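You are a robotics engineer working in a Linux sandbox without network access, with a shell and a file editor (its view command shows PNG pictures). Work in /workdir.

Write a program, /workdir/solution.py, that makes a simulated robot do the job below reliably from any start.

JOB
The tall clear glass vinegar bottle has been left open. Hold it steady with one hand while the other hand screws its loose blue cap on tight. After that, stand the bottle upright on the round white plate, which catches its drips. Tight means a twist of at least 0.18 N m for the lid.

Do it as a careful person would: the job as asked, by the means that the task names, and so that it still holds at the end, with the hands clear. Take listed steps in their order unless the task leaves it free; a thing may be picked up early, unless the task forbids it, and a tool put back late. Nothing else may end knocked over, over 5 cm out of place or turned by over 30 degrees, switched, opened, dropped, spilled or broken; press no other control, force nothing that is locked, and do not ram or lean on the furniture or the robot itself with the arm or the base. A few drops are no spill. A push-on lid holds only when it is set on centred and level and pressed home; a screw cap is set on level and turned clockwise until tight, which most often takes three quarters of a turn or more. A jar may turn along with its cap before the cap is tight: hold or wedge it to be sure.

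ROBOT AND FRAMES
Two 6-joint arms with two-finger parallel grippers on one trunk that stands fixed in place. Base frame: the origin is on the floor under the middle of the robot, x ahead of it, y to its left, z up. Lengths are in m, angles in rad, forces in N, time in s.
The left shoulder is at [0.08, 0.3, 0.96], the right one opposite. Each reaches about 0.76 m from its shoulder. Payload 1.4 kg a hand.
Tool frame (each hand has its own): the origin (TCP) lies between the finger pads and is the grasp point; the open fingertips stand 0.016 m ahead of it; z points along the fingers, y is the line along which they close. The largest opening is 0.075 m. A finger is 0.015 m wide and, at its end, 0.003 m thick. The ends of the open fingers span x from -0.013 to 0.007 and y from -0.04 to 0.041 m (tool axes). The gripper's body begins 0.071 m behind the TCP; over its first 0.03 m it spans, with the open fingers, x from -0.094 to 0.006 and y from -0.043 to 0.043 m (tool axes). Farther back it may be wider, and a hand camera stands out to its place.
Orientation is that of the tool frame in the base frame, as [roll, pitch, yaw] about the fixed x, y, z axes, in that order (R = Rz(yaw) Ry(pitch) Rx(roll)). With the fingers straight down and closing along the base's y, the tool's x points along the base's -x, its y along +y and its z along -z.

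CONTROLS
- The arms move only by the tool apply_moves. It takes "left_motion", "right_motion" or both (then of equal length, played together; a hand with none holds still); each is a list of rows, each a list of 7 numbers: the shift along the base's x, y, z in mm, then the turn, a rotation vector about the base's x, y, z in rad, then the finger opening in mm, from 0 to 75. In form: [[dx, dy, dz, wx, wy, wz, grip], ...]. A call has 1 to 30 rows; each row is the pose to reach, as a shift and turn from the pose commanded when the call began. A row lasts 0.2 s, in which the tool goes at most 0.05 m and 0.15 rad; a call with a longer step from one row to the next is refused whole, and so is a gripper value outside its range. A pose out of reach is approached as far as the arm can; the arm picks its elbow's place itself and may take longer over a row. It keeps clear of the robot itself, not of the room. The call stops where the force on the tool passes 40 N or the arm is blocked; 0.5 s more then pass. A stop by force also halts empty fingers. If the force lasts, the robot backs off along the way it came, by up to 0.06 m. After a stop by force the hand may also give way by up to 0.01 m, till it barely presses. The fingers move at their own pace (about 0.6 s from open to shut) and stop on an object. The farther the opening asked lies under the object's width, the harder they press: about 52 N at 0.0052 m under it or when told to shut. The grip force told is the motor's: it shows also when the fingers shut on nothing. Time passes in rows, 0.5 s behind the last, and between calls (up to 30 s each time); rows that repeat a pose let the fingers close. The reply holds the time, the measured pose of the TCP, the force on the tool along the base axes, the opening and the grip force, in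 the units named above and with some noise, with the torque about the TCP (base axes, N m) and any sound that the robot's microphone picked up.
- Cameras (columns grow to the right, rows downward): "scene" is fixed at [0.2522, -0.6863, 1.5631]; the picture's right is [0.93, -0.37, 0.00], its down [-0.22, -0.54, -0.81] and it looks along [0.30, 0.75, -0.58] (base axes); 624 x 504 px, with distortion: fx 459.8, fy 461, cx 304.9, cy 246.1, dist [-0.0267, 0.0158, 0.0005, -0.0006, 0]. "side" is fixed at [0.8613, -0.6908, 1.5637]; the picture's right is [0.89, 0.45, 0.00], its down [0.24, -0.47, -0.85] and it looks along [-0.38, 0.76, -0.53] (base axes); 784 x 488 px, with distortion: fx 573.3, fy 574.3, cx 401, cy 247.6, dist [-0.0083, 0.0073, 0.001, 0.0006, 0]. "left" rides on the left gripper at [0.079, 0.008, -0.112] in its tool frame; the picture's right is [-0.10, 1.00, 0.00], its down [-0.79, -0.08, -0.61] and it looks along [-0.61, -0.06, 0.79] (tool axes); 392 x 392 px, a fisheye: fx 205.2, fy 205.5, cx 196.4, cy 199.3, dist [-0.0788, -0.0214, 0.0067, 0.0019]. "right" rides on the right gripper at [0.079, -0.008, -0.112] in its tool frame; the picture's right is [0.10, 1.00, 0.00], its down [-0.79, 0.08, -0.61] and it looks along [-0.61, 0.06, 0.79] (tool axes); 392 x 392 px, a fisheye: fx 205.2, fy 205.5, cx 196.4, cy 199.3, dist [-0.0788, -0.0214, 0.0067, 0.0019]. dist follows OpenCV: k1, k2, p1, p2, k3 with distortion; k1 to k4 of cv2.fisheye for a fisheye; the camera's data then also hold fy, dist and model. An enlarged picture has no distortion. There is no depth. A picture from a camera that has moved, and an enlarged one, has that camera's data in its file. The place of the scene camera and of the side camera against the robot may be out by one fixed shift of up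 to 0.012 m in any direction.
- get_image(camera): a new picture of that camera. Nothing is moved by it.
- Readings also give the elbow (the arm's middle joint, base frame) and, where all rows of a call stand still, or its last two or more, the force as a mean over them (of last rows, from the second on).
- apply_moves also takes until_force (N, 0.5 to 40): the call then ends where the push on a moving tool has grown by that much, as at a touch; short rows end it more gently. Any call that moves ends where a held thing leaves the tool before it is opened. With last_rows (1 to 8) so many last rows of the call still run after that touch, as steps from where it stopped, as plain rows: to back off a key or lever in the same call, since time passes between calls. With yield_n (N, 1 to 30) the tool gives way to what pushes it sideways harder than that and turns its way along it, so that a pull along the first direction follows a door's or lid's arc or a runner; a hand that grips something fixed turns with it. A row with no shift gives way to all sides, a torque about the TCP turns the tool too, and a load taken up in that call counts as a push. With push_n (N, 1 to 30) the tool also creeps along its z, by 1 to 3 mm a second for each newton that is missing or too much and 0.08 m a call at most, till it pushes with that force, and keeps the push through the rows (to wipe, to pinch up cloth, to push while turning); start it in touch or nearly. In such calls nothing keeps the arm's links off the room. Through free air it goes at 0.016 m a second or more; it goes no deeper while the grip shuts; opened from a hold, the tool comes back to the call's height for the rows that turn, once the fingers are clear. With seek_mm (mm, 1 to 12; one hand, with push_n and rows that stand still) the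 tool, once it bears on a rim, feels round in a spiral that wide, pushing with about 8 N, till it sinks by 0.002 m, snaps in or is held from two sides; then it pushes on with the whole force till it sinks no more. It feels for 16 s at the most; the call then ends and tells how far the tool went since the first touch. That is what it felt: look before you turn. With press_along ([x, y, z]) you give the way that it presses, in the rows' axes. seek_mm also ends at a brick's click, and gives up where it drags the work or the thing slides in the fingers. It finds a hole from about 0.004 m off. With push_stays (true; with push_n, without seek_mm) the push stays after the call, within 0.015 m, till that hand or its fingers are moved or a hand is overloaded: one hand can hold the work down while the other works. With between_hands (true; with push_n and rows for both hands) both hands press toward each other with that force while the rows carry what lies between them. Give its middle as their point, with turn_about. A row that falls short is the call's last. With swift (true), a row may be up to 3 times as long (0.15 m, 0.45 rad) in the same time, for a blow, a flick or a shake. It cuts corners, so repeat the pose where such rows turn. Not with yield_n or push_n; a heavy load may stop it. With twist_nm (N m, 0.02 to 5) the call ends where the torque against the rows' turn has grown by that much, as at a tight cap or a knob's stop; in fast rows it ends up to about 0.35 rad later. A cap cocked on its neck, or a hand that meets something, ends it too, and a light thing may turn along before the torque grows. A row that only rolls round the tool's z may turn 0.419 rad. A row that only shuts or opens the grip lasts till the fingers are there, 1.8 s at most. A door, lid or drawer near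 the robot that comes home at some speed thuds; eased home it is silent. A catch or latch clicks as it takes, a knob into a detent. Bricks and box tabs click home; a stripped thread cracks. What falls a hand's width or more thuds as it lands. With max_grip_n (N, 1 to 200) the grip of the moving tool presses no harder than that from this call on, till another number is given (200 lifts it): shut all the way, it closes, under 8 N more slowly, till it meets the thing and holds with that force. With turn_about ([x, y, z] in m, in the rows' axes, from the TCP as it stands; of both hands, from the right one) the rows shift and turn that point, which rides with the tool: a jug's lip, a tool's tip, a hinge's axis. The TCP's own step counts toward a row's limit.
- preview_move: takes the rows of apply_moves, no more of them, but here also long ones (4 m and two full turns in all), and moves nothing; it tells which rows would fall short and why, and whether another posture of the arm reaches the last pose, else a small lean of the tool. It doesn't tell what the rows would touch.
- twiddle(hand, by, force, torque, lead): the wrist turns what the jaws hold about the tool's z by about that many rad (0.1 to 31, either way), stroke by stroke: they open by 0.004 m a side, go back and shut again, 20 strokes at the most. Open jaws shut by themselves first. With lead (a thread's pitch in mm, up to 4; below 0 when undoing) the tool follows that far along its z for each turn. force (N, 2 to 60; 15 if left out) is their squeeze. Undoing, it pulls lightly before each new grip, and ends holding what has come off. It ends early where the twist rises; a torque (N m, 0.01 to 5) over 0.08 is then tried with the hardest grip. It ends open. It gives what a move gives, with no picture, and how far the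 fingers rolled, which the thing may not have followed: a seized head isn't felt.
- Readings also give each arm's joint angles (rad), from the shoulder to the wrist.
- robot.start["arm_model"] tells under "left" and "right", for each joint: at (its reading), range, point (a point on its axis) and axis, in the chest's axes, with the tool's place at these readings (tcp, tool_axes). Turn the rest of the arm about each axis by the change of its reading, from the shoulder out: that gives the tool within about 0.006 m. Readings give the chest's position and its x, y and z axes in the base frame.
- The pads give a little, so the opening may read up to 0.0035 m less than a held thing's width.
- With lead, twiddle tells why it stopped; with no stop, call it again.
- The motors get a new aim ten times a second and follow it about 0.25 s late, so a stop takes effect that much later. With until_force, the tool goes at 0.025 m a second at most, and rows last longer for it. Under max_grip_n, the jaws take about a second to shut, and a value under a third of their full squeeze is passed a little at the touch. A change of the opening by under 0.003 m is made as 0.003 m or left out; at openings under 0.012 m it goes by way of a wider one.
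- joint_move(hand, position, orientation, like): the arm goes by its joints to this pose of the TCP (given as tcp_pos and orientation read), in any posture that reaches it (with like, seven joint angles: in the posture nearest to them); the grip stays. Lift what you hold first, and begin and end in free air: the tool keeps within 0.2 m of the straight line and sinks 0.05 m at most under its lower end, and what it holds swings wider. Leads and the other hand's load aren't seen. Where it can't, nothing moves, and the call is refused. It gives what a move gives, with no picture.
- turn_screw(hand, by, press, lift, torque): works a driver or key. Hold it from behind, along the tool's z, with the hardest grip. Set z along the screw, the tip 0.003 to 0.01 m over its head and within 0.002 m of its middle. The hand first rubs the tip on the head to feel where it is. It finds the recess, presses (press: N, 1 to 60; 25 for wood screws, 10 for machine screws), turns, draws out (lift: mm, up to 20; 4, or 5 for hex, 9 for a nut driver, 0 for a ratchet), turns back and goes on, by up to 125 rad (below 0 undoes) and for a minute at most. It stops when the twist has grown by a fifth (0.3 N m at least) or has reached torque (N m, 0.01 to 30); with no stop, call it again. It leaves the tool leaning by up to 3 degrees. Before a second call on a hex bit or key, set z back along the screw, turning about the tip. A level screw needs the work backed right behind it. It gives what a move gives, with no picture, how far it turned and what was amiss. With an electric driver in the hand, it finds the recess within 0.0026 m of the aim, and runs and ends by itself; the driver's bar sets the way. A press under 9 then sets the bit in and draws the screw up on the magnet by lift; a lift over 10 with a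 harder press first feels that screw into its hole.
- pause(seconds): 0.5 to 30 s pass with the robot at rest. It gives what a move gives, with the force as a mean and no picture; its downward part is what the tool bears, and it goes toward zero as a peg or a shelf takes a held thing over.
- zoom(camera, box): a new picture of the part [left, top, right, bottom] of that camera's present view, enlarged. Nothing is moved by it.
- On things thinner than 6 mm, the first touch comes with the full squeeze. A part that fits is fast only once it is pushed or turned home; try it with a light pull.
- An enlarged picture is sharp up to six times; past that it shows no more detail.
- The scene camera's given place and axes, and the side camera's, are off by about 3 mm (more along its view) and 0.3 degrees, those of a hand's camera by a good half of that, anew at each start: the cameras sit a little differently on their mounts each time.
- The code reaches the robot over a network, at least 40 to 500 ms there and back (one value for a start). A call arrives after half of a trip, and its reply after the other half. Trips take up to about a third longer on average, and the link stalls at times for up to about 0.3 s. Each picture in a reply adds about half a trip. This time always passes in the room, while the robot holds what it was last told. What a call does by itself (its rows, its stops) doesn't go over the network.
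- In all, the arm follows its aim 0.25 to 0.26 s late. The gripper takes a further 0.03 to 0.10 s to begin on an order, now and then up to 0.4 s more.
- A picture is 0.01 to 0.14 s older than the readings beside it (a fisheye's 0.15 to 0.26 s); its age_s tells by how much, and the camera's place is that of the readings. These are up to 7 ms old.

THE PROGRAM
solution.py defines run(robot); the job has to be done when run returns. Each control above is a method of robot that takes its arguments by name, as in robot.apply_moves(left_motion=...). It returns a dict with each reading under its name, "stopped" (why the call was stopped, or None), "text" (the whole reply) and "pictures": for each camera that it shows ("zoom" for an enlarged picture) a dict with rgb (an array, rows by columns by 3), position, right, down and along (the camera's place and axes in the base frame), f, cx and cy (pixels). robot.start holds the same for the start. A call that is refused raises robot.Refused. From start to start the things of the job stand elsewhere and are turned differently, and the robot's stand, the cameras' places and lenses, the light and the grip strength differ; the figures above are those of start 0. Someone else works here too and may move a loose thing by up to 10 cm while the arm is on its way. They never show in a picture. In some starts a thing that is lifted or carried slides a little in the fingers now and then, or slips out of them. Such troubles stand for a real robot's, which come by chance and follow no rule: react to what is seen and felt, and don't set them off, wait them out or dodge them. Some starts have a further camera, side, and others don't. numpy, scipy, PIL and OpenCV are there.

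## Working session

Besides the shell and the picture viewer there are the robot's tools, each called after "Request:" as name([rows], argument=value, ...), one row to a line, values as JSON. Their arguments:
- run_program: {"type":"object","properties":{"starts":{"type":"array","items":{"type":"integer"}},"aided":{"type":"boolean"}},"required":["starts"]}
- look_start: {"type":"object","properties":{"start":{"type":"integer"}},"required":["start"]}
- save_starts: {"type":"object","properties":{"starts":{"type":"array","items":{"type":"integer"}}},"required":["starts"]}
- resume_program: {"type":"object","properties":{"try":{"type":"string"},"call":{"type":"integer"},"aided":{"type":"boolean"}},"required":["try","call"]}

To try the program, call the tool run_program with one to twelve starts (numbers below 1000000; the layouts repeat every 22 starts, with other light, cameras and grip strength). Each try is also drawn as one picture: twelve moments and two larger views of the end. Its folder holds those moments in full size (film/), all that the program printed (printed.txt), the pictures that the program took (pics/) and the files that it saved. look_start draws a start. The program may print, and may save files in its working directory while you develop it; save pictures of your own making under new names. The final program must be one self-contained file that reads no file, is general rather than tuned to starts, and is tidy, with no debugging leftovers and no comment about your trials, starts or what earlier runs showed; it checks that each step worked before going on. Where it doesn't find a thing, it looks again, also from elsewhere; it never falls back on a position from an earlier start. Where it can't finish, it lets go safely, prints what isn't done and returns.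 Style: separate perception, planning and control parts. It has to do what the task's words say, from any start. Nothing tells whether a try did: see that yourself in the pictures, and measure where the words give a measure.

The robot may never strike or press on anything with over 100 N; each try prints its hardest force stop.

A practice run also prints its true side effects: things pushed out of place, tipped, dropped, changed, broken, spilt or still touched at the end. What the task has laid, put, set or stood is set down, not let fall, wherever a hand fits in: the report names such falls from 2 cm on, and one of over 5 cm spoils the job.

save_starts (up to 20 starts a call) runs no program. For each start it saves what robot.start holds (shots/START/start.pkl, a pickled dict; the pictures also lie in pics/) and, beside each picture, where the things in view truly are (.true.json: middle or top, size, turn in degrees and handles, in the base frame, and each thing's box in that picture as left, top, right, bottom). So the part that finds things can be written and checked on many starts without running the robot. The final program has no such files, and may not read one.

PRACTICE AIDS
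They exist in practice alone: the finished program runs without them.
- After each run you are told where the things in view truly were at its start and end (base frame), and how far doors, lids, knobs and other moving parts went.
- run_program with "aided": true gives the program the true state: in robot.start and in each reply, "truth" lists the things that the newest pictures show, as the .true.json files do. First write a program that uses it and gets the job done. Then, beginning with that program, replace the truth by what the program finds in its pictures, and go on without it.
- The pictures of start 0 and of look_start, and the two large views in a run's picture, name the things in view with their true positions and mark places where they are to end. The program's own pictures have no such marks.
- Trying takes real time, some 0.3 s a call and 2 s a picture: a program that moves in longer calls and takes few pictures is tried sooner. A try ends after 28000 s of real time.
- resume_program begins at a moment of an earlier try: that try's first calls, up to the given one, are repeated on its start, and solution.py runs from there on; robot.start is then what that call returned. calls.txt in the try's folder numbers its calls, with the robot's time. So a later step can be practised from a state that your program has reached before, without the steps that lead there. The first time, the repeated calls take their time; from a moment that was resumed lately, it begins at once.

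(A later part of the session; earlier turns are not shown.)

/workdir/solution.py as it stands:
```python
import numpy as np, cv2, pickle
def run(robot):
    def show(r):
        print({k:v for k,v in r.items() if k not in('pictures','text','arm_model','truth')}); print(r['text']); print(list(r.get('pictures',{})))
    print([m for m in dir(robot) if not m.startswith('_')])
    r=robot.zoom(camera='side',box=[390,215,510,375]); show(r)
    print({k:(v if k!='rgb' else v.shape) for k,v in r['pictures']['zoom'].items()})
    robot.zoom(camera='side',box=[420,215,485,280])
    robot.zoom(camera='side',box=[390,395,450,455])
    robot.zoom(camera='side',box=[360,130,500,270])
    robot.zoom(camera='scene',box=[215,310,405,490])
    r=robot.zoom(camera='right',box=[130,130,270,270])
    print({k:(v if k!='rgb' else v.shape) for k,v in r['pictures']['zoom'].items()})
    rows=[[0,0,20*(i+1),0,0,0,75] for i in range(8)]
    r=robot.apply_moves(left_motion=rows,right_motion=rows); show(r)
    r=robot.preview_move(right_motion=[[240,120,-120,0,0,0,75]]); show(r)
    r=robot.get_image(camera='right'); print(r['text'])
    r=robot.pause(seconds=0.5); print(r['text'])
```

View /workdir/dev/z.png

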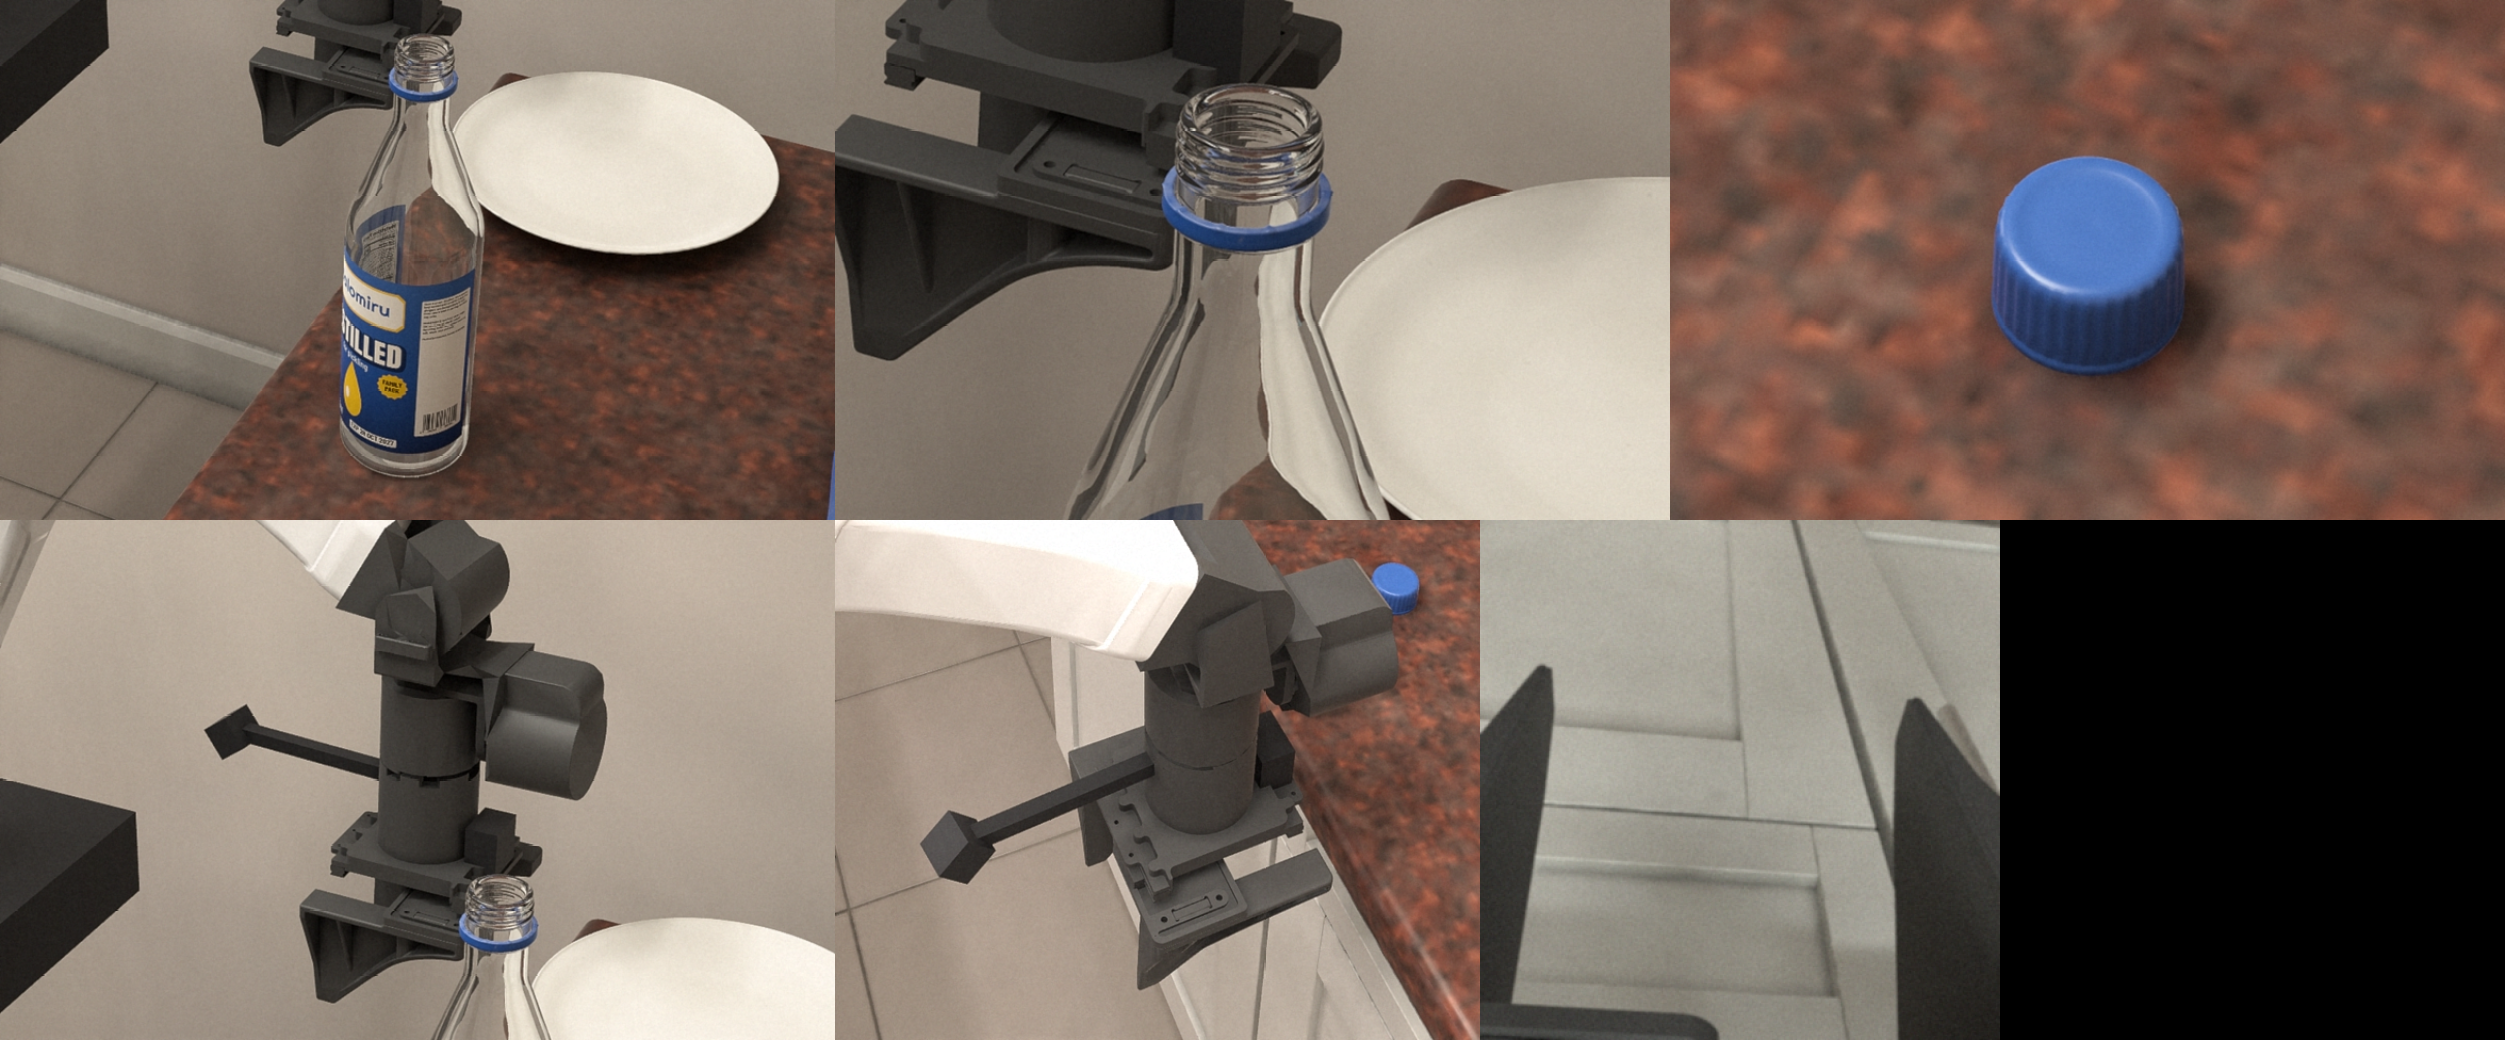

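```bash
cd /workdir; cat > dev/kin.py <<'E'
import numpy as np
from scipy.spatial.transform import Rotation as Rot
def tool_axes(heading,tilt,roll=0.0):
    z=np.array([np.sin(tilt)*np.cos(heading),np.sin(tilt)*np.sin(heading),-np.cos(tilt)])
    y=np.array([-np.sin(heading),np.cos(heading),0.0])
    return np.column_stack([np.cross(y,z),y,z])@Rot.from_rotvec([0,0,roll]).as_matrix()
L1,L2,L3,L4,OX=0.264,0.2523,0.0739,0.1664,0.0435
def ik(side,p,R):
    b=np.array([0.06,0.3 if side=='left' else -0.3,0.96])
    W=p-L4*R[:,2]-OX*R[:,0]-b
    q1=np.arctan2(W[1],W[0]); e=np.array([np.cos(q1),np.sin(q1),0]); n=np.array([-e[1],e[0],0])
    yaw=np.arcsin(R[:,2]@n); phi=np.arctan2(R[:,2]@e,R[2,2])%(2*np.pi)
    r=W@e-0.02-L3*np.sin(phi); z=W[2]-L3*np.cos(phi); d=np.hypot(r,z)
    c=np.clip((d*d-L1*L1-L2*L2)/(2*L1*L2),-1,1); el=np.arccos(c)
    q2=np.arctan2(r,z)-np.arctan2(L2*np.sin(el),L1+L2*np.cos(el)); q4=el+0.2402; q5=phi-q2-q4
    x0=np.cos(phi)*e-np.sin(phi)*np.array([0,0,1.]); roll=np.arctan2(np.cross(x0,R[:,0])@R[:,2],x0@R[:,0])
    return d,np.array([q1,q2,q4,q5,yaw,roll])
if __name__=='__main__':
    r=np.radians
    print(ik('right',np.array([0.3976,-0.3031,0.8845]),tool_axes(0,0)))
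    for name,side,p in [('cap','right',(.69,-.13,.923)),('cap','right',(.59,-.23,.923)),('neck','right',(.64,-.09,1.137)),('neck','right',(.635,-.13,1.137)),('neck','right',(.57,-.09,1.137)),('body','left',(.64,-.09,1.02)),('body','left',(.635,-.13,1.02)),('body','left',(.713,-.062,1.02))]:
        print(name,p)
        for t in (0,45,50,60,70,80,90,100):
            ok=[]
            for h in range(-120,121,2):
                d,q=ik(side,np.array(p),tool_axes(r(h),r(t)))
                if d<0.507 and abs(q[3])<1.5 and abs(q[4])<1.5 and abs(q[5])<2: ok.append(h)
            print('   ',t,(ok[0],ok[-1]) if ok else None,end='')
        print()
E
python3 dev/kin.py
```

```text
(np.float64(0.39693999002213165), array([-0.00813417,  0.46749302,  1.62824313,  1.0458565 ,  0.        ,
       -0.00813417]))
cap (0.69, -0.13, 0.923)
    0 None    45 None    50 (-2, 32)    60 (-24, 54)    70 (-34, 66)    80 (-42, 72)    90 (-48, 78)    100 (-44, 74)
cap (0.59, -0.23, 0.923)
    0 None    45 (-60, 74)    50 (-62, 76)    60 (-64, 80)    70 (-66, 80)    80 (-64, 80)    90 (-60, 74)    100 None
neck (0.64, -0.09, 1.137)
    0 None    45 None    50 None    60 None    70 (-4, 44)    80 (-24, 64)    90 (-38, 78)    100 (-42, 82)
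neck (0.635, -0.13, 1.137)
    0 None    45 None    50 None    60 None    70 (-16, 50)    80 (-32, 66)    90 (-48, 80)    100 (-48, 82)
neck (0.57, -0.09, 1.137)
    0 None    45 None    50 None    60 (-8, 54)    70 (-26, 70)    80 (-36, 82)    90 (-46, 90)    100 (-44, 88)
body (0.64, -0.09, 1.02)
    0 None    45 None    50 None    60 None    70 (-46, -22)    80 (-68, 0)    90 (-76, 8)    100 (-80, 12)
body (0.635, -0.13, 1.02)
    0 None    45 None    50 None    60 None    70 None    80 (-60, -14)    90 (-72, -2)    100 (-76, 2)
body (0.713, -0.062, 1.02)
    0 None    45 None    50 None    60 None    70 None    80 None    90 (-46, -12)    100 (-54, -4)
```

```bash
cd /workdir; cat > dev/xlib.py <<'E'
import numpy as np, cv2, pickle
from scipy.spatial.transform import Rotation as Rot
np.set_printoptions(precision=4,suppress=True,linewidth=200)
rad=np.radians; deg=np.degrees
def tool_axes(heading,tilt,roll=0.0):
    z=np.array([np.sin(tilt)*np.cos(heading),np.sin(tilt)*np.sin(heading),-np.cos(tilt)])
    y=np.array([-np.sin(heading),np.cos(heading),0.0])
    return np.column_stack([np.cross(y,z),y,z])@Rot.from_rotvec([0,0,roll]).as_matrix()
def htr(R):
    h=np.arctan2(R[1,2],R[0,2]); t=np.arccos(-R[2,2]); r=Rot.from_matrix(tool_axes(h,t).T@R).as_rotvec()[2]
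    return deg([h,t,r]).round(1)
class Rig:
    def __init__(s,robot):
        s.r=robot; s.last=robot.start; s.grip={h:(75 if robot.start[h+'_gripper_force']<3 else 0) for h in('left','right')}; s.log=[]; s.truth={}
        s.note(robot.start)
    def note(s,r):
        for t in r.get('truth',[]) or []:
            if isinstance(t,dict): s.truth[t['name']]=t
    def pose(s,h): return np.array(s.last[h+'_tcp_pos']),Rot.from_euler('xyz',s.last[h+'_orientation']).as_matrix()
    def show(s,h,tag=''):
        p,R=s.pose(h); l=s.last
        print(tag,h,'t',l['clock'],p,htr(R),'F',l[h+'_ft_force'],'M',l[h+'_moment'],'w',l[h+'_gripper_width'],l[h+'_gripper_force'],l['stopped'] or '',{k:v for k,v in l.items() if not k.startswith(('left_','right_','chest','left joints','right joints')) and k not in('stopped','clock','text','pictures','truth','arm_model')} or '')
    def move(s,goals,step=0.03,turn=0.1,**kw):
        d={}; n=1
        for h,(p,R) in goals.items():
            p0,R0=s.pose(h); dp=np.array(p)-p0 if p is not None else np.zeros(3); w=Rot.from_matrix(R@R0.T).as_rotvec() if R is not None else np.zeros(3)
            d[h]=(dp,w); n=max(n,int(np.ceil(np.linalg.norm(dp)/step)),int(np.ceil(np.linalg.norm(w)/turn)))
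        n=min(n,30)
        s.last=s.r.apply_moves(**{h+'_motion':[[*(1000*dp*k/n),*(w*k/n),s.grip[h]] for k in range(1,n+1)] for h,(dp,w) in d.items()},**kw)
    def shift(s,h,dp,w=(0,0,0),n=1,**kw):
        dp=np.array(dp,float); w=np.array(w,float)
        s.last=s.r.apply_moves(**{h+'_motion':[[*(1000*dp*k/n),*(w*k/n),s.grip[h]] for k in range(1,n+1)]},**kw)
    def go(s,h,p,R,tries=3,tol=0.0015,**kw):
        for i in range(tries):
            s.move({h:(p,R)},**kw); p0,R0=s.pose(h)
            e=np.array(p)-p0; w=Rot.from_matrix(R@R0.T).as_rotvec()
            print('   go',h,i,(e*1000).round(1),deg(w).round(1),s.last['stopped'] or '')
            if s.last['stopped'] or (np.linalg.norm(e)<tol and np.linalg.norm(w)<0.015): break
    def fingers(s,h,g,**kw):
        s.grip[h]=g; s.shift(h,(0,0,0),**kw)
    def pic(s,cam,box=None,tag=''):
        r=s.r.get_image(camera=cam) if box is None else s.r.zoom(camera=cam,box=[int(v) for v in box])
        s.note(r); p=r['pictures']['zoom' if box is not None else cam]
        s.log.append(dict(tag=tag,cam=cam,pic=p,truth=dict(s.truth),read={k:v for k,v in s.last.items() if k not in('pictures','truth')}))
        return p
    def zoom_at(s,cam,X,half,tag=''):
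        c=s.cam(cam); u=project(c,np.array(X))
        return s.pic(cam,[u[0]-half,u[1]-half,u[0]+half,u[1]+half],tag)
    def cam(s,cam):
        c=dict(s.cam0[cam])
        if cam in('left','right'):
            p0,R0=s.pose0[cam]; p,R=s.pose(cam); T=R@R0.T
            c['position']=p+T@(c['position']-p0)
            for k in('right','down','along'): c[k]=T@c[k]
        return c
    def init_cams(s):
        pics=s.r.start.get('pictures',{}); s.cam0={}
        for c in('left','right','scene','side'):
            s.cam0[c]=pics[c] if c in pics else s.pic(c)
        s.pose0={h:s.pose(h) for h in('left','right')}
    def save(s): pickle.dump(s.log,open('log.pkl','wb'))
def project(c,X):
    d=(np.asarray(X)-c['position'])@np.array([c['right'],c['down'],c['along']]).T
    if c.get('model')=='fisheye':
        r=np.hypot(d[...,0],d[...,1]); t=np.arctan2(r,d[...,2]); k=c['dist']; s=t*(1+k[0]*t**2+k[1]*t**4+k[2]*t**6+k[3]*t**8)/np.maximum(r,1e-9)
        x,y=d[...,0]*s,d[...,1]*s
    else:
        x,y=d[...,0]/d[...,2],d[...,1]/d[...,2]
        if 'dist' in c:
            k1,k2,p1,p2,k3=c['dist']; r2=x*x+y*y; g=1+k1*r2+k2*r2**2+k3*r2**3
            x,y=x*g+2*p1*x*y+p2*(r2+2*x*x),y*g+p1*(r2+2*y*y)+2*p2*x*y
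    return np.stack([c['cx']+c['f']*x,c['cy']+c.get('fy',c['f'])*y],-1)
E
cat > dev/e1.py <<'E'
def run(robot):
    g=Rig(robot); g.init_cams()
    print(robot.start['truth'])
    B=np.array(g.truth['vinegar bottle']['centre']); B[2]=0.91; C=np.array(g.truth['lid']['centre'])
    for cam in('scene','side'):
        g.zoom_at(cam,B+[0,0,0.21],35,'ring'); g.zoom_at(cam,B+[0,0,0.115],80,'bottle'); g.zoom_at(cam,C,35,'cap')
    g.move({'left':((0.39,0.3,1.0),tool_axes(0,rad(5))),'right':((0.39,-0.3,1.0),tool_axes(0,rad(5)))})
    g.move({'left':((0.42,0.2,1.06),tool_axes(rad(-45),rad(80))),'right':((0.45,-0.25,1.05),tool_axes(rad(10),rad(60)))})
    g.show('left'); g.show('right')
    g.pic('left',tag='far'); g.pic('right',tag='far')
    RL=tool_axes(rad(-50),rad(85)); a=RL[:,2]*[1,1,0]
    for d in(0.12,0.06):
        g.go('left',B+[0,0,0.115]-a*d,RL); g.show('left')
        g.pic('left',tag=f'pre{d}'); g.zoom_at('left',B+[0,0,0.21],40,'ring'); g.pic('left',[60,20,332,372],'wide')
    RR=tool_axes(rad(10),rad(70)); a=RR[:,2]
    for d in(0.1,0.05):
        g.go('right',C+[0,0,0.02]-a*d,RR); g.show('right')
        g.pic('right',tag=f'pre{d}'); g.zoom_at('right',C,45,'cap')
    g.pic('side'); g.pic('scene')
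    g.save()
E
cat dev/xlib.py dev/e1.py > solution.py
cat > dev/mont.py <<'E'
import sys,pickle,cv2,numpy as np
def mont(ims,out,h=400,cols=4,labels=None):
    ims=[cv2.resize(i,(int(i.shape[1]*h/i.shape[0]),h),interpolation=cv2.INTER_AREA) for i in ims]
    if labels:
        for i,l in zip(ims,labels): cv2.putText(i,str(l),(4,18),0,0.55,(0,255,255),2)
    rows=[np.hstack(ims[k:k+cols]) for k in range(0,len(ims),cols)]; w=max(r.shape[1] for r in rows)
    cv2.imwrite(out,np.vstack([np.pad(r,((0,0),(0,w-r.shape[1]),(0,0))) for r in rows]))
if __name__=='__main__':
    L=pickle.load(open(sys.argv[1]+'/log.pkl','rb'))
    idx=eval(sys.argv[2]) if len(sys.argv)>2 else range(len(L))
    mont([L[i]['pic']['rgb'][...,::-1].copy() for i in idx],'dev/m.png',int(sys.argv[3]) if len(sys.argv)>3 else 392,int(sys.argv[4]) if len(sys.argv)>4 else 4,[f"{i} {L[i]['cam']} {L[i]['tag']}" for i in idx])
E
```

```text
(no output)
```

Request:
run_program(starts=[0], aided=true)

```text
start 0: the program ran to its end; ended at 22 s after 30 calls; force stops 0; side effects: none; picture: runs/004_start0/film.png
truly, at the start (base frame, m): vinegar bottle middle [0.607, -0.009, 1.026], turned -33.0 degrees; side plate middle [0.63, 0.262, 0.92], turned 33.0 degrees; lid middle [0.64, -0.18, 0.919], turned -90.0 degrees
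truly, at the end (base frame, m): vinegar bottle middle [0.607, -0.009, 1.026], turned -33.0 degrees; side plate middle [0.63, 0.262, 0.92], turned 33.0 degrees; lid middle [0.64, -0.18, 0.919], turned -90.0 degrees; sink plug middle [0.84, -0.2, 0.924], turned -90.0 degrees; dish brush middle [0.825, 0.02, 0.93], turned -86.0 degrees; sponge middle [0.97, -0.215, 0.926]; right hot plate heat dial middle [0.958, -0.01, 0.953], turned to 210.0 degrees (shut 210.0, open 0.0); dish cloth middle [0.887, 0.255, 0.916], its own corners [[0.832, 0.154, 0.913], [0.836, 0.154, 0.919], [0.838, 0.354, 0.919], [0.834, 0.354, 0.913]], 52% lying open; left hot plate heat dial middle [0.958, 0.22, 0.953], turned to 210.0 degrees (shut 210.0, open 0.0)
truly, parts that move: right hot plate heat dial turns from 210 (shut) to 0 (open) degrees: 210 at the start, 210 to 210 on the way, 210 at the end; left hot plate heat dial turns from 210 (shut) to 0 (open) degrees: 210 at the start, 210 to 210 on the way, 210 at the end
[{'name': 'vinegar bottle', 'centre': [0.607, -0.009, 1.026], 'size': [0.066, 0.066, 0.233], 'yaw': -33.0, 'tilt': 0, 'foot_top_z': [0.91, 1.143]}, {'name': 'side plate', 'centre': [0.63, 0.262, 0.92], 'size': [0.2, 0.197, 0.02], 'yaw': 33.0, 'tilt': 0, 'foot_top_z': [0.91, 0.93]}, {'name': 'lid', 'centre': [0.64, -0.18, 0.919], 'size': [0.032, 0.032, 0.018], 'yaw': -90.0, 'tilt': 0, 'foot_top_z': [0.91, 0.928]}]
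 left t 7.7 [0.421  0.1999 1.0675] [-44.9  80.8   0. ] F [0.9, -0.2, 4.1] M [0.06, 0.12, 0.08] w 0.0749 0.0  
 right t 7.7 [ 0.4515 -0.2498  1.0534] [ 9.9 60.   0.2] F [3.1, -0.5, 1.8] M [-0.04, 0.06, -0.05] w 0.0749 0.0  
   go left 0 [ 4.1 -1.6  2.5] [-0.1 -0.6  0.2] 
   go left 1 [-0.8 -0.1  0.1] [ 0.   0.1 -0.2] 
 left t 11.2 [0.531  0.0827 1.0249] [-49.8  85.1   0. ] F [-4.5, 1.3, 2.0] M [0.02, 0.14, -0.02] w 0.0749 0.1  
   go left 0 [-0.   0.8 -5.5] [ 0.3  1.2 -0. ] 
   go left 1 [-1.1  1.3 -1.7] [-0.   0.2  0.1] 
   go left 2 [-1.2 -0.  -0.4] [ 0.1 -0.3  0. ] 
 left t 15.2 [0.5698 0.0368 1.0254] [-50.   84.9  -0.3] F [-1.0, -0.1, 2.2] M [0.01, 0.03, 0.02] w 0.0749 0.0  
   go right 0 [ 3.6 -0.4 -2.9] [ 0.1  0.4 -0.4] 
   go right 1 [ 0.1 -0.4  1.3] [ 0.1 -0.2 -0.2] 
 right t 18.8 [ 0.5474 -0.1959  0.9719] [10.2 69.8 -0.1] F [-4.1, -0.7, -0.8] M [-0.02, -0.07, 0.06] w 0.0749 0.0  
   go right 0 [1.  0.  0.5] [0.1 0.  0.1] 
 right t 20.5 [ 0.5927 -0.1882  0.9556] [ 9.9 70.  -0.1] F [-6.7, -1.0, 1.2] M [-0.02, 0.08, -0.03] w 0.0749 0.1
```

```bash
cd /workdir; python3 dev/mont.py runs/004_start0 "range(6,18)"; python3 -c "
import pickle,sys; sys.path.insert(0,'dev')
from xlib import *
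L=pickle.load(open('runs/004_start0/log.pkl','rb'))
for i,e in enumerate(L): p=e['pic']; print(i,e['cam'],e['tag'],p['position'],p['along'],p['f'],p['cx'],p['cy'],p['rgb'].shape)
"
```

```text
0 scene ring [ 0.2522 -0.6863  1.5631] [ 0.3023  0.753  -0.5845] 3303.7 23.5 575.0 (503, 624, 3)
1 scene bottle [ 0.2522 -0.6863  1.5631] [ 0.3023  0.753  -0.5845] 1445.5 194.8 264.3 (503, 624, 3)
2 scene cap [ 0.2522 -0.6863  1.5631] [ 0.3023  0.753  -0.5845] 3295.9 -328.7 -364.0 (503, 624, 3)
3 side ring [ 0.8613 -0.6908  1.5637] [-0.3828  0.7566 -0.5301] 4007.5 14.4 283.2 (488, 784, 3)
4 side bottle [ 0.8613 -0.6908  1.5637] [-0.3828  0.7566 -0.5301] 1753.2 235.9 102.6 (488, 784, 3)
5 side cap [ 0.8613 -0.6908  1.5637] [-0.3828  0.7566 -0.5301] 4002.7 231.6 -991.9 (488, 784, 3)
6 left far [0.3397 0.2926 1.0075] [ 0.5784 -0.6633  0.4747] 205.2 196.4 199.3 (392, 392, 3)
7 right far [ 0.3171 -0.2804  1.0415] [0.9647 0.2263 0.1343] 205.2 196.4 199.3 (392, 392, 3)
8 left pre0.12 [0.4608 0.178  0.955 ] [ 0.4946 -0.6812  0.5397] 205.2 196.4 199.3 (392, 392, 3)
9 left ring [0.4607 0.1778 0.955 ] [ 0.4941 -0.6816  0.5397] 966.8 167.6 167.0 (392, 392, 3)
10 left wide [0.4608 0.1777 0.955 ] [ 0.4941 -0.6816  0.5397] 91.4 195.8 195.8 (392, 392, 3)
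11 left pre0.06 [0.4994 0.1327 0.9559] [ 0.4977 -0.6814  0.5368] 205.2 196.4 199.3 (392, 392, 3)
12 left ring [0.4994 0.1328 0.9559] [ 0.4977 -0.6814  0.5368] 931.4 162.1 24.1 (392, 392, 3)
13 left wide [0.4994 0.1328 0.9559] [ 0.4977 -0.6814  0.5367] 91.4 195.8 195.8 (392, 392, 3)
14 right pre0.1 [ 0.4174 -0.2271  0.9369] [0.926  0.2293 0.3   ] 205.2 196.4 199.3 (392, 392, 3)
15 right cap [ 0.4174 -0.2271  0.9367] [0.9262 0.2291 0.2995] 689.8 193.2 501.4 (392, 392, 3)
16 right pre0.05 [ 0.4627 -0.2187  0.9201] [0.926  0.2237 0.3039] 205.2 196.4 199.3 (392, 392, 3)
17 right cap [ 0.4627 -0.2187  0.9201] [0.926  0.2237 0.3039] 743.3 188.6 458.1 (392, 392, 3)
18 side  [ 0.8613 -0.6908  1.5637] [-0.3828  0.7566 -0.5301] 573.3 401.0 247.6 (488, 784, 3)
19 scene  [ 0.2522 -0.6863  1.5631] [ 0.3023  0.753  -0.5845] 459.8 304.9 246.1 (504, 624, 3)
```

View /workdir/dev/m.png

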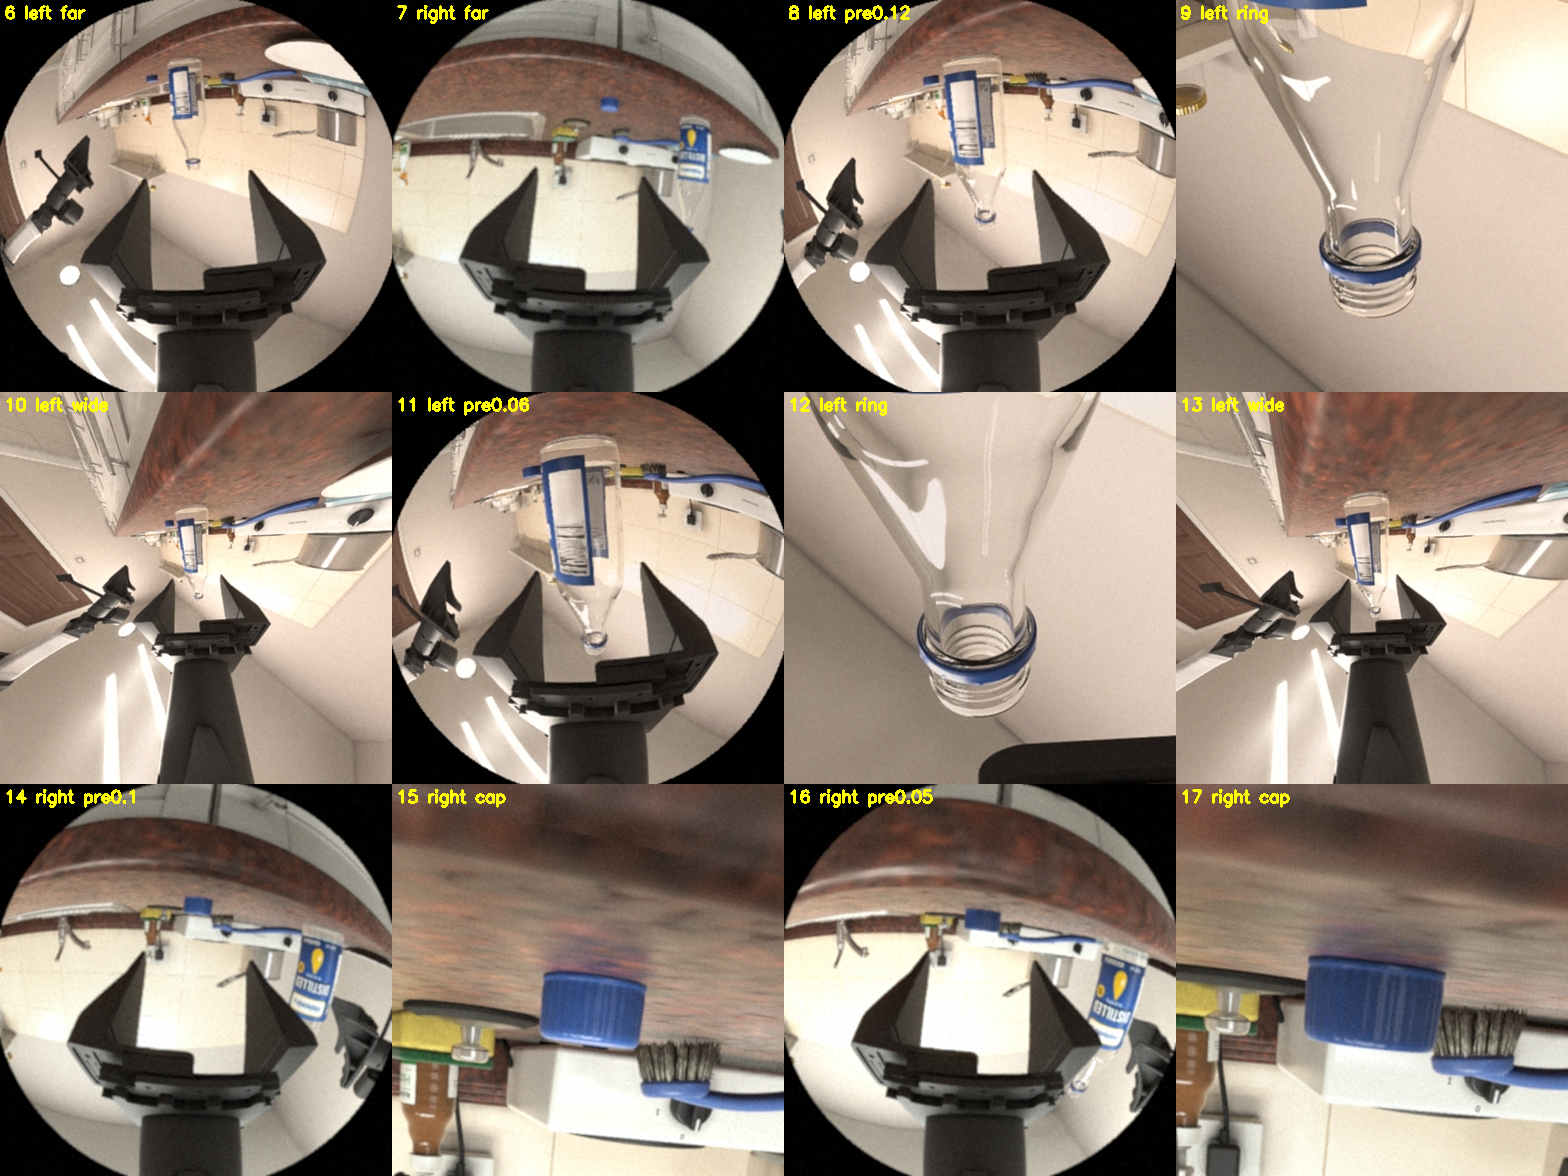

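```bash
cd /workdir; cat > dev/c1.py <<'E'
import pickle,sys; sys.path.insert(0,'dev')
from xlib import *
from mont import mont
L=pickle.load(open('runs/004_start0/log.pkl','rb'))
B=np.array([0.607,-0.009,0.91]); C=np.array([0.64,-0.18,0.91])
ph=np.linspace(0,2*np.pi,60)
def circ(O,r,z): return O+np.c_[r*np.cos(ph),r*np.sin(ph),z+0*ph]
ims=[]
for i,O,cs,S in [(4,B,[(.033,0),(.033,.02),(.033,.12),(.017,.21),(.013,.233)],2),(1,B,[(.033,0),(.033,.02),(.033,.12),(.017,.21),(.013,.233)],2),(11,B,[(.033,0),(.033,.02),(.033,.12),(.017,.21),(.013,.233)],2),(17,C,[(.016,0),(.016,.018)],2)]:
    p=L[i]['pic']; im=cv2.resize(p['rgb'][...,::-1],None,fx=S,fy=S,interpolation=cv2.INTER_CUBIC)
    for r,z in cs:
        for u in project(p,circ(O,r,z)): cv2.circle(im,tuple(np.round((u+.5)*S-.5).astype(int)),1,(0,0,255),-1)
    if i in(4,1): w=im.shape[1]; im=im[:,w//2-200:w//2+200]
    if i in(11,17): im=im[:,200:600]
    ims.append(im)
mont(ims,'dev/m.png',900,4)
E
python3 dev/c1.py
```

```text
(no output)
```

View /workdir/dev/m.png

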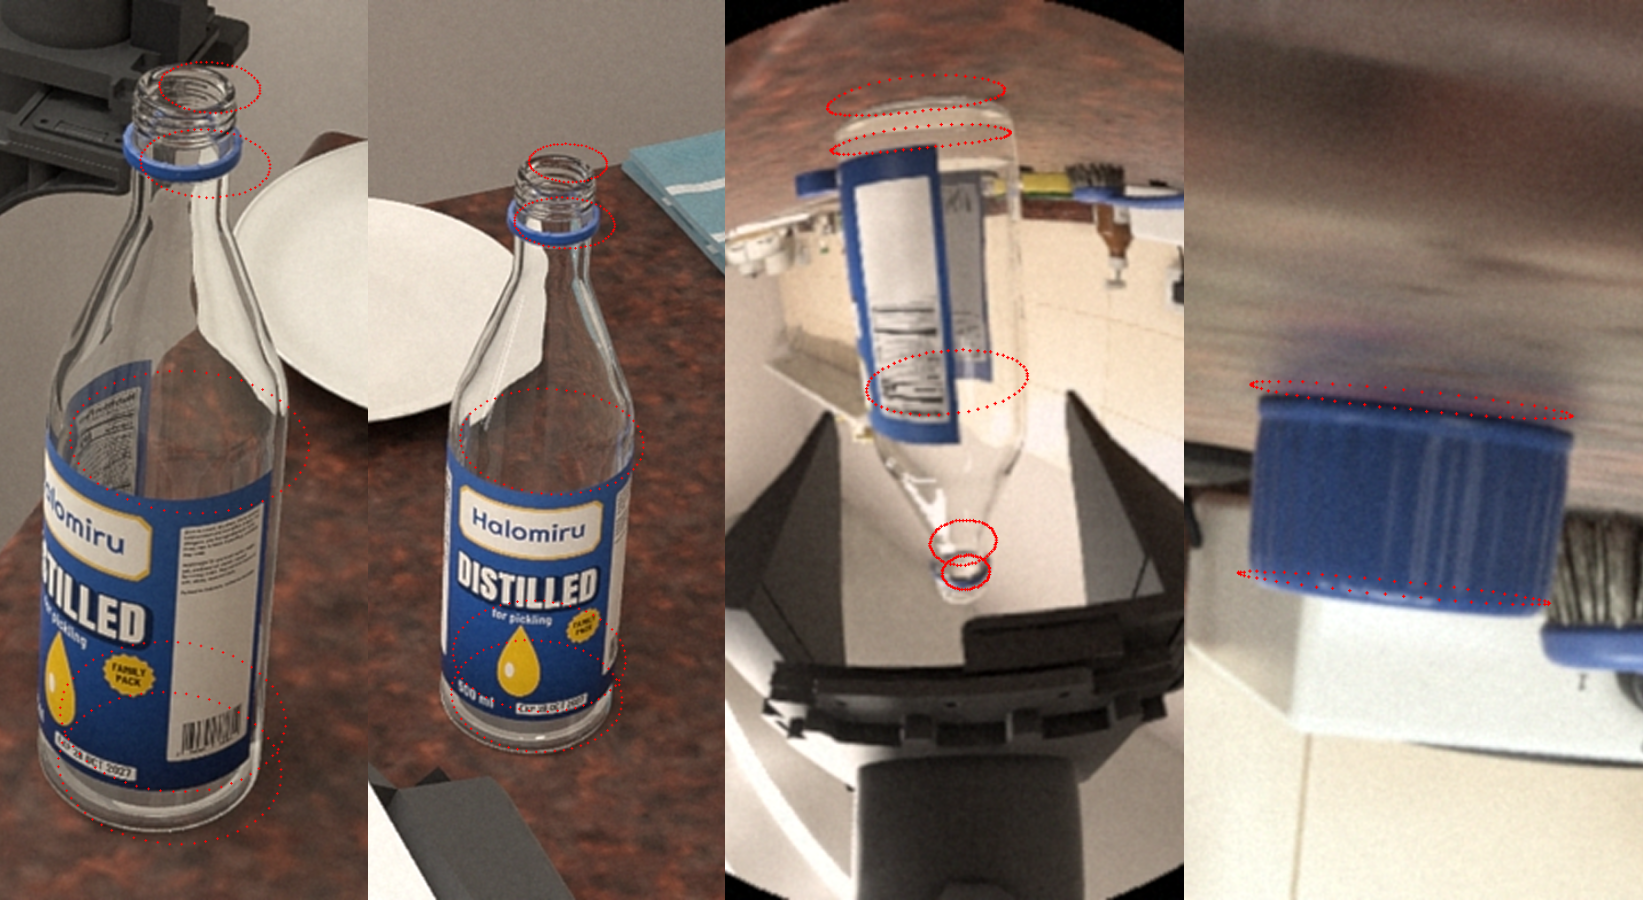

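```bash
cd /workdir; cat > dev/perc.py <<'E'
from scipy.ndimage import map_coordinates
UP=np.array([0,0,1.0])
def unit(v): return np.asarray(v,float)/np.linalg.norm(v)
class View:
    def __init__(s,pic):
        s.pic=pic; s.position=np.array(pic['position'],float)
        rgb=cv2.GaussianBlur(pic['rgb'].astype(np.float32),(0,0),0.8)
        s.blue=rgb[...,2]-rgb[...,0]
        s.hue=s.blue/(rgb[...,2]+rgb[...,0]+20)
    def project(s,X): return project(s.pic,X)
    def sample(s,img,uv): return map_coordinates(img,[uv[...,1],uv[...,0]],order=1,mode='constant',cval=np.nan)
def frame(axis,toward):
    x=unit(toward-axis*(toward@axis)); return np.column_stack([x,np.cross(axis,x),axis])
def hull_edges(view,O,F,profile,span=np.pi,n=90):
    ph=np.linspace(-np.pi,np.pi,120,endpoint=False)
    M=np.concatenate([np.c_[r*np.cos(ph),r*np.sin(ph),z+0*ph] for r,z in profile])
    uv=view.project(O+M@F.T)
    idx=cv2.convexHull(uv.astype(np.float32),returnPoints=False)[:,0]; idx=np.r_[idx,idx[0]]
    seg=np.diff(uv[idx],axis=0); ln=np.linalg.norm(seg,axis=1); cum=np.r_[0,np.cumsum(ln)]
    s=(np.arange(n)+.5)/n*cum[-1]; k=np.searchsorted(cum,s)-1; t=((s-cum[k])/ln[k])[:,None]
    P=M[idx[k]]*(1-t)+M[idx[k+1]]*t
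    N=np.c_[seg[k,1],-seg[k,0]]/ln[k,None]
    N*=np.sign(np.sum(N*(uv[idx[k]]-uv.mean(0)),1))[:,None]
    keep=np.abs(np.arctan2(P[:,1],P[:,0]))<=span
    return P[keep],N[keep]
def curve_edges(view,O,F,P,out):
    uv=view.project(O+P@F.T); T=np.gradient(uv,axis=0); N=np.c_[T[:,1],-T[:,0]]/np.linalg.norm(T,axis=1)[:,None]
    N*=np.sign(np.sum(N*(view.project(O+(P+1e-3*out)@F.T)-uv),1))[:,None]
    return P,N
SH=dict(ring=[(0.0158,0.2105),(0.0158,0.2145)],cap=[(0.016,0),(0.016,0.001),(0.0153,0.0165),(0.014,0.018)],label=(0.0328,0.017,0.121))
def ring_edges(view,O,F): return hull_edges(view,O,F,SH['ring'],rad(112),110)
def cap_edges(view,O,F): return hull_edges(view,O,F,SH['cap'],n=120)
def label_edges(view,O,F):
    r,z0,z1=SH['label']; d=(view.position-O)@F[:,0]; lim=np.arccos(min(r/d,0.99))
    ph=np.linspace(-.9*lim,.9*lim,36); zs=np.linspace(z0+.004,z1-.004,14); parts=[]
    for z,sg in((z0,-1),(z1,1)): parts.append(curve_edges(view,O,F,np.c_[r*np.cos(ph),r*np.sin(ph),z+0*ph],sg*UP))
    for a in(-lim,lim):
        o=np.array([np.cos(a),np.sin(a),0]); parts.append(curve_edges(view,O,F,r*o+zs[:,None]*UP,o))
    return np.concatenate([p[0] for p in parts]),np.concatenate([p[1] for p in parts])
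def bottle_edges(view,O,F):
    a,b=ring_edges(view,O,F),label_edges(view,O,F); return np.r_[a[0],b[0]],np.r_[a[1],b[1]]
def find_edges(view,uv,N,reach):
    s=np.arange(-reach-3,reach+3.01,0.5); T=np.c_[-N[:,1],N[:,0]]
    pts=uv[:,None]+s[None,:,None]*N[:,None]
    b=sum(view.sample(view.blue,pts+k*T[:,None]) for k in(-1,0,1))/3; hue=view.sample(view.hue,pts)
    drop=np.nan_to_num(b[:,4:-8]-b[:,8:-4]); inner=np.nan_to_num(hue[:,2:-10]); outer=np.nan_to_num(hue[:,12:],nan=1); s=s[6:-6]
    peak=(drop[:,1:-1]>=drop[:,:-2])&(drop[:,1:-1]>drop[:,2:])&(inner[:,1:-1]>0.08)&(outer[:,1:-1]<0.6*inner[:,1:-1])&(drop[:,1:-1]>8)
    merit=np.where(peak,drop[:,1:-1]*np.exp(-0.5*(s[1:-1]/reach)**2),0); k=merit.argmax(1)+1; i=np.arange(len(uv))
    l,c,r=drop[i,k-1],drop[i,k],drop[i,k+1]
    off=s[k]+0.25*(l-r)/np.minimum(l-2*c+r,-1e-6)
    return off,merit.max(1)>0
def refine(obs,O,A,reaches=(10,7,5,3,2,2),tilt_sd=0.1,dbg=None):
    O=np.array(O,float); A0=A=np.array(A,float)
    for reach in reaches:
        J=[];R=[];n=0; D=[]
        E=frame(A,np.array([1,0.1,0]))
        for view,fn in obs:
            F=frame(A,view.position-O); P,N=fn(view,O,F); X=P@F.T; uv=view.project(O+X)
            off,ok=find_edges(view,uv,N,reach); n+=len(ok); D.append((uv,N,off,ok))
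            moves=[np.tile(e,(len(X),1)) for e in np.eye(3)]+[np.cross(E[:,k],X) for k in(0,1)]
            J.append(np.stack([np.sum((view.project(O+X+1e-5*m)-uv)*N,1)/1e-5 for m in moves],1)[ok]); R.append(off[ok])
        J=np.concatenate(J); R=np.concatenate(R)
        if len(R)<12: return O,A,0,9
        prior=np.diag([1/0.05]*3+[1/tilt_sd]*2); back=np.r_[0,0,0,np.cross(A,A0)@E[:,:2]]
        d=np.zeros(5)
        for it in range(8):
            w=1/(1+((R-J@d)/max(0.5,reach*0.5**(1+it/2)))**2)
            d=np.linalg.solve((J.T*w)@J+prior**2,(J.T*w)@R+prior**2@back)
        O=O+d[:3]; A=Rot.from_rotvec(E[:,:2]@d[3:]).apply(A)
    res=R-J@d
    if dbg is not None: dbg.extend(D)
    return O,A,np.sum(np.abs(res)<1.0)/n,np.sqrt(np.mean(np.minimum(res**2,4)))
def shift_search(view,fn,O,A,px,step=2,scales=(0.9,0.95,1,1.05,1.1)):
    gx=cv2.Sobel(cv2.GaussianBlur(np.clip(view.hue,0,.3),(0,0),step*.8),cv2.CV_32F,1,0); gy=cv2.Sobel(cv2.GaussianBlur(np.clip(view.hue,0,.3),(0,0),step*.8),cv2.CV_32F,0,1)
    best=(-1,None); H,W=gx.shape; d=np.arange(-px,px+1,step)
    for sc in scales:
        F=frame(A,view.position-O); P,N=fn(view,O,F); mid=O+A*P[:,2].mean(); O1=O+(mid-view.position)*(sc-1)
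        uv=np.round(view.project(O1+P@F.T)).astype(int)
        u=np.clip(uv[:,0,None,None]+d[None,None,:],0,W-1); v=np.clip(uv[:,1,None,None]+d[None,:,None],0,H-1)
        S=-(gx[v,u]*N[:,0,None,None]+gy[v,u]*N[:,1,None,None]).mean(0); j,i=np.unravel_index(S.argmax(),S.shape)
        if S[j,i]>best[0]:
            m=O1+A*P[:,2].mean(); ax=np.array([view.pic['right'],view.pic['down']]); r=unit(m-view.position); ax=ax-np.outer(ax@r,r)
            Jm=np.stack([(view.project(m+1e-4*a)-view.project(m))/1e-4 for a in ax],1)
            best=(S[j,i],O1+np.linalg.solve(Jm,[d[i],d[j]])@ax)
    return best[1],best[0]
def draw(view,D,S=2):
    im=cv2.resize(view.pic['rgb'][...,::-1],None,fx=S,fy=S,interpolation=cv2.INTER_CUBIC); uv,N,off,ok=D
    for u,n,o,k in zip(uv,N,off,ok):
        cv2.circle(im,tuple(np.round((u+.5)*S-.5).astype(int)),1,(0,0,255),-1)
        if k: cv2.circle(im,tuple(np.round((u+o*n+.5)*S-.5).astype(int)),1,(0,255,0),-1)
    return im
E
cat > dev/c2.py <<'E'
import pickle,sys; sys.path.insert(0,'dev')
exec(open('dev/xlib.py').read()); exec(open('dev/perc.py').read())
from mont import mont
L=pickle.load(open('runs/004_start0/log.pkl','rb'))
B=np.array([0.607,-0.009,0.91]); C=np.array([0.64,-0.18,0.91])
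ims=[]
for i,O0,fn,z in [(0,B,ring_edges,.2125),(3,B,ring_edges,.2125),(9,B,ring_edges,.2125),(12,B,ring_edges,.2125),(2,C,cap_edges,0),(5,C,cap_edges,0),(15,C,cap_edges,0),(17,C,cap_edges,0),(1,B,bottle_edges,.2125),(4,B,bottle_edges,.2125),(8,B,bottle_edges,.2125),(11,B,bottle_edges,.2125)]:
    v=View(L[i]['pic']); O,sc=shift_search(v,fn,O0,UP,90 if fn!=bottle_edges else 20); D=[]
    O,A,q,rms=refine([(v,fn)],O,UP,dbg=D); P=O+A*z; P0=O0+UP*z
    print(i,L[i]['cam'],fn.__name__,round(sc,3),((P-P0)*1000).round(1),'range ratio',round(np.linalg.norm(P-v.position)/np.linalg.norm(P0-v.position),4),deg(A[:2]).round(1),round(q,2),round(rms,2))
    im=draw(v,D[0],3); c=(D[0][0].mean(0)*3).astype(int); h=int(np.ptp(D[0][0],axis=0).max()*3*.65)
    im=np.pad(im,((h,h),(h,h),(0,0)))[c[1]:c[1]+2*h,c[0]:c[0]+2*h]; ims.append(im)
mont(ims,'dev/m.png',420,4)
E
python3 dev/c2.py
```

```text
0 scene ring_edges 0.425 [ 3.9 15.6 -9.8] range ratio 1.0209 [-0.5 -0.7] 1.0 0.17
3 side ring_edges 0.383 [-12.3  15.2  -8.7] range ratio 1.024 [-0.3 -0.2] 0.99 0.22
9 left ring_edges 0.247 [-0.8 -5.3 17.6] range ratio 1.0464 [-2.5 -0.5] 0.67 0.24
12 left ring_edges 0.185 [-1.7  0.3  5.5] range ratio 1.0119 [ -3.7 -13.1] 0 9Traceback (most recent call last):
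  File "/workdir/dev/c2.py", line 11, in <module>
    im=draw(v,D[0],3); c=(D[0][0].mean(0)*3).astype(int); h=int(np.ptp(D[0][0],axis=0).max()*3*.65)
              ~^^^
IndexError: list index out of range
```

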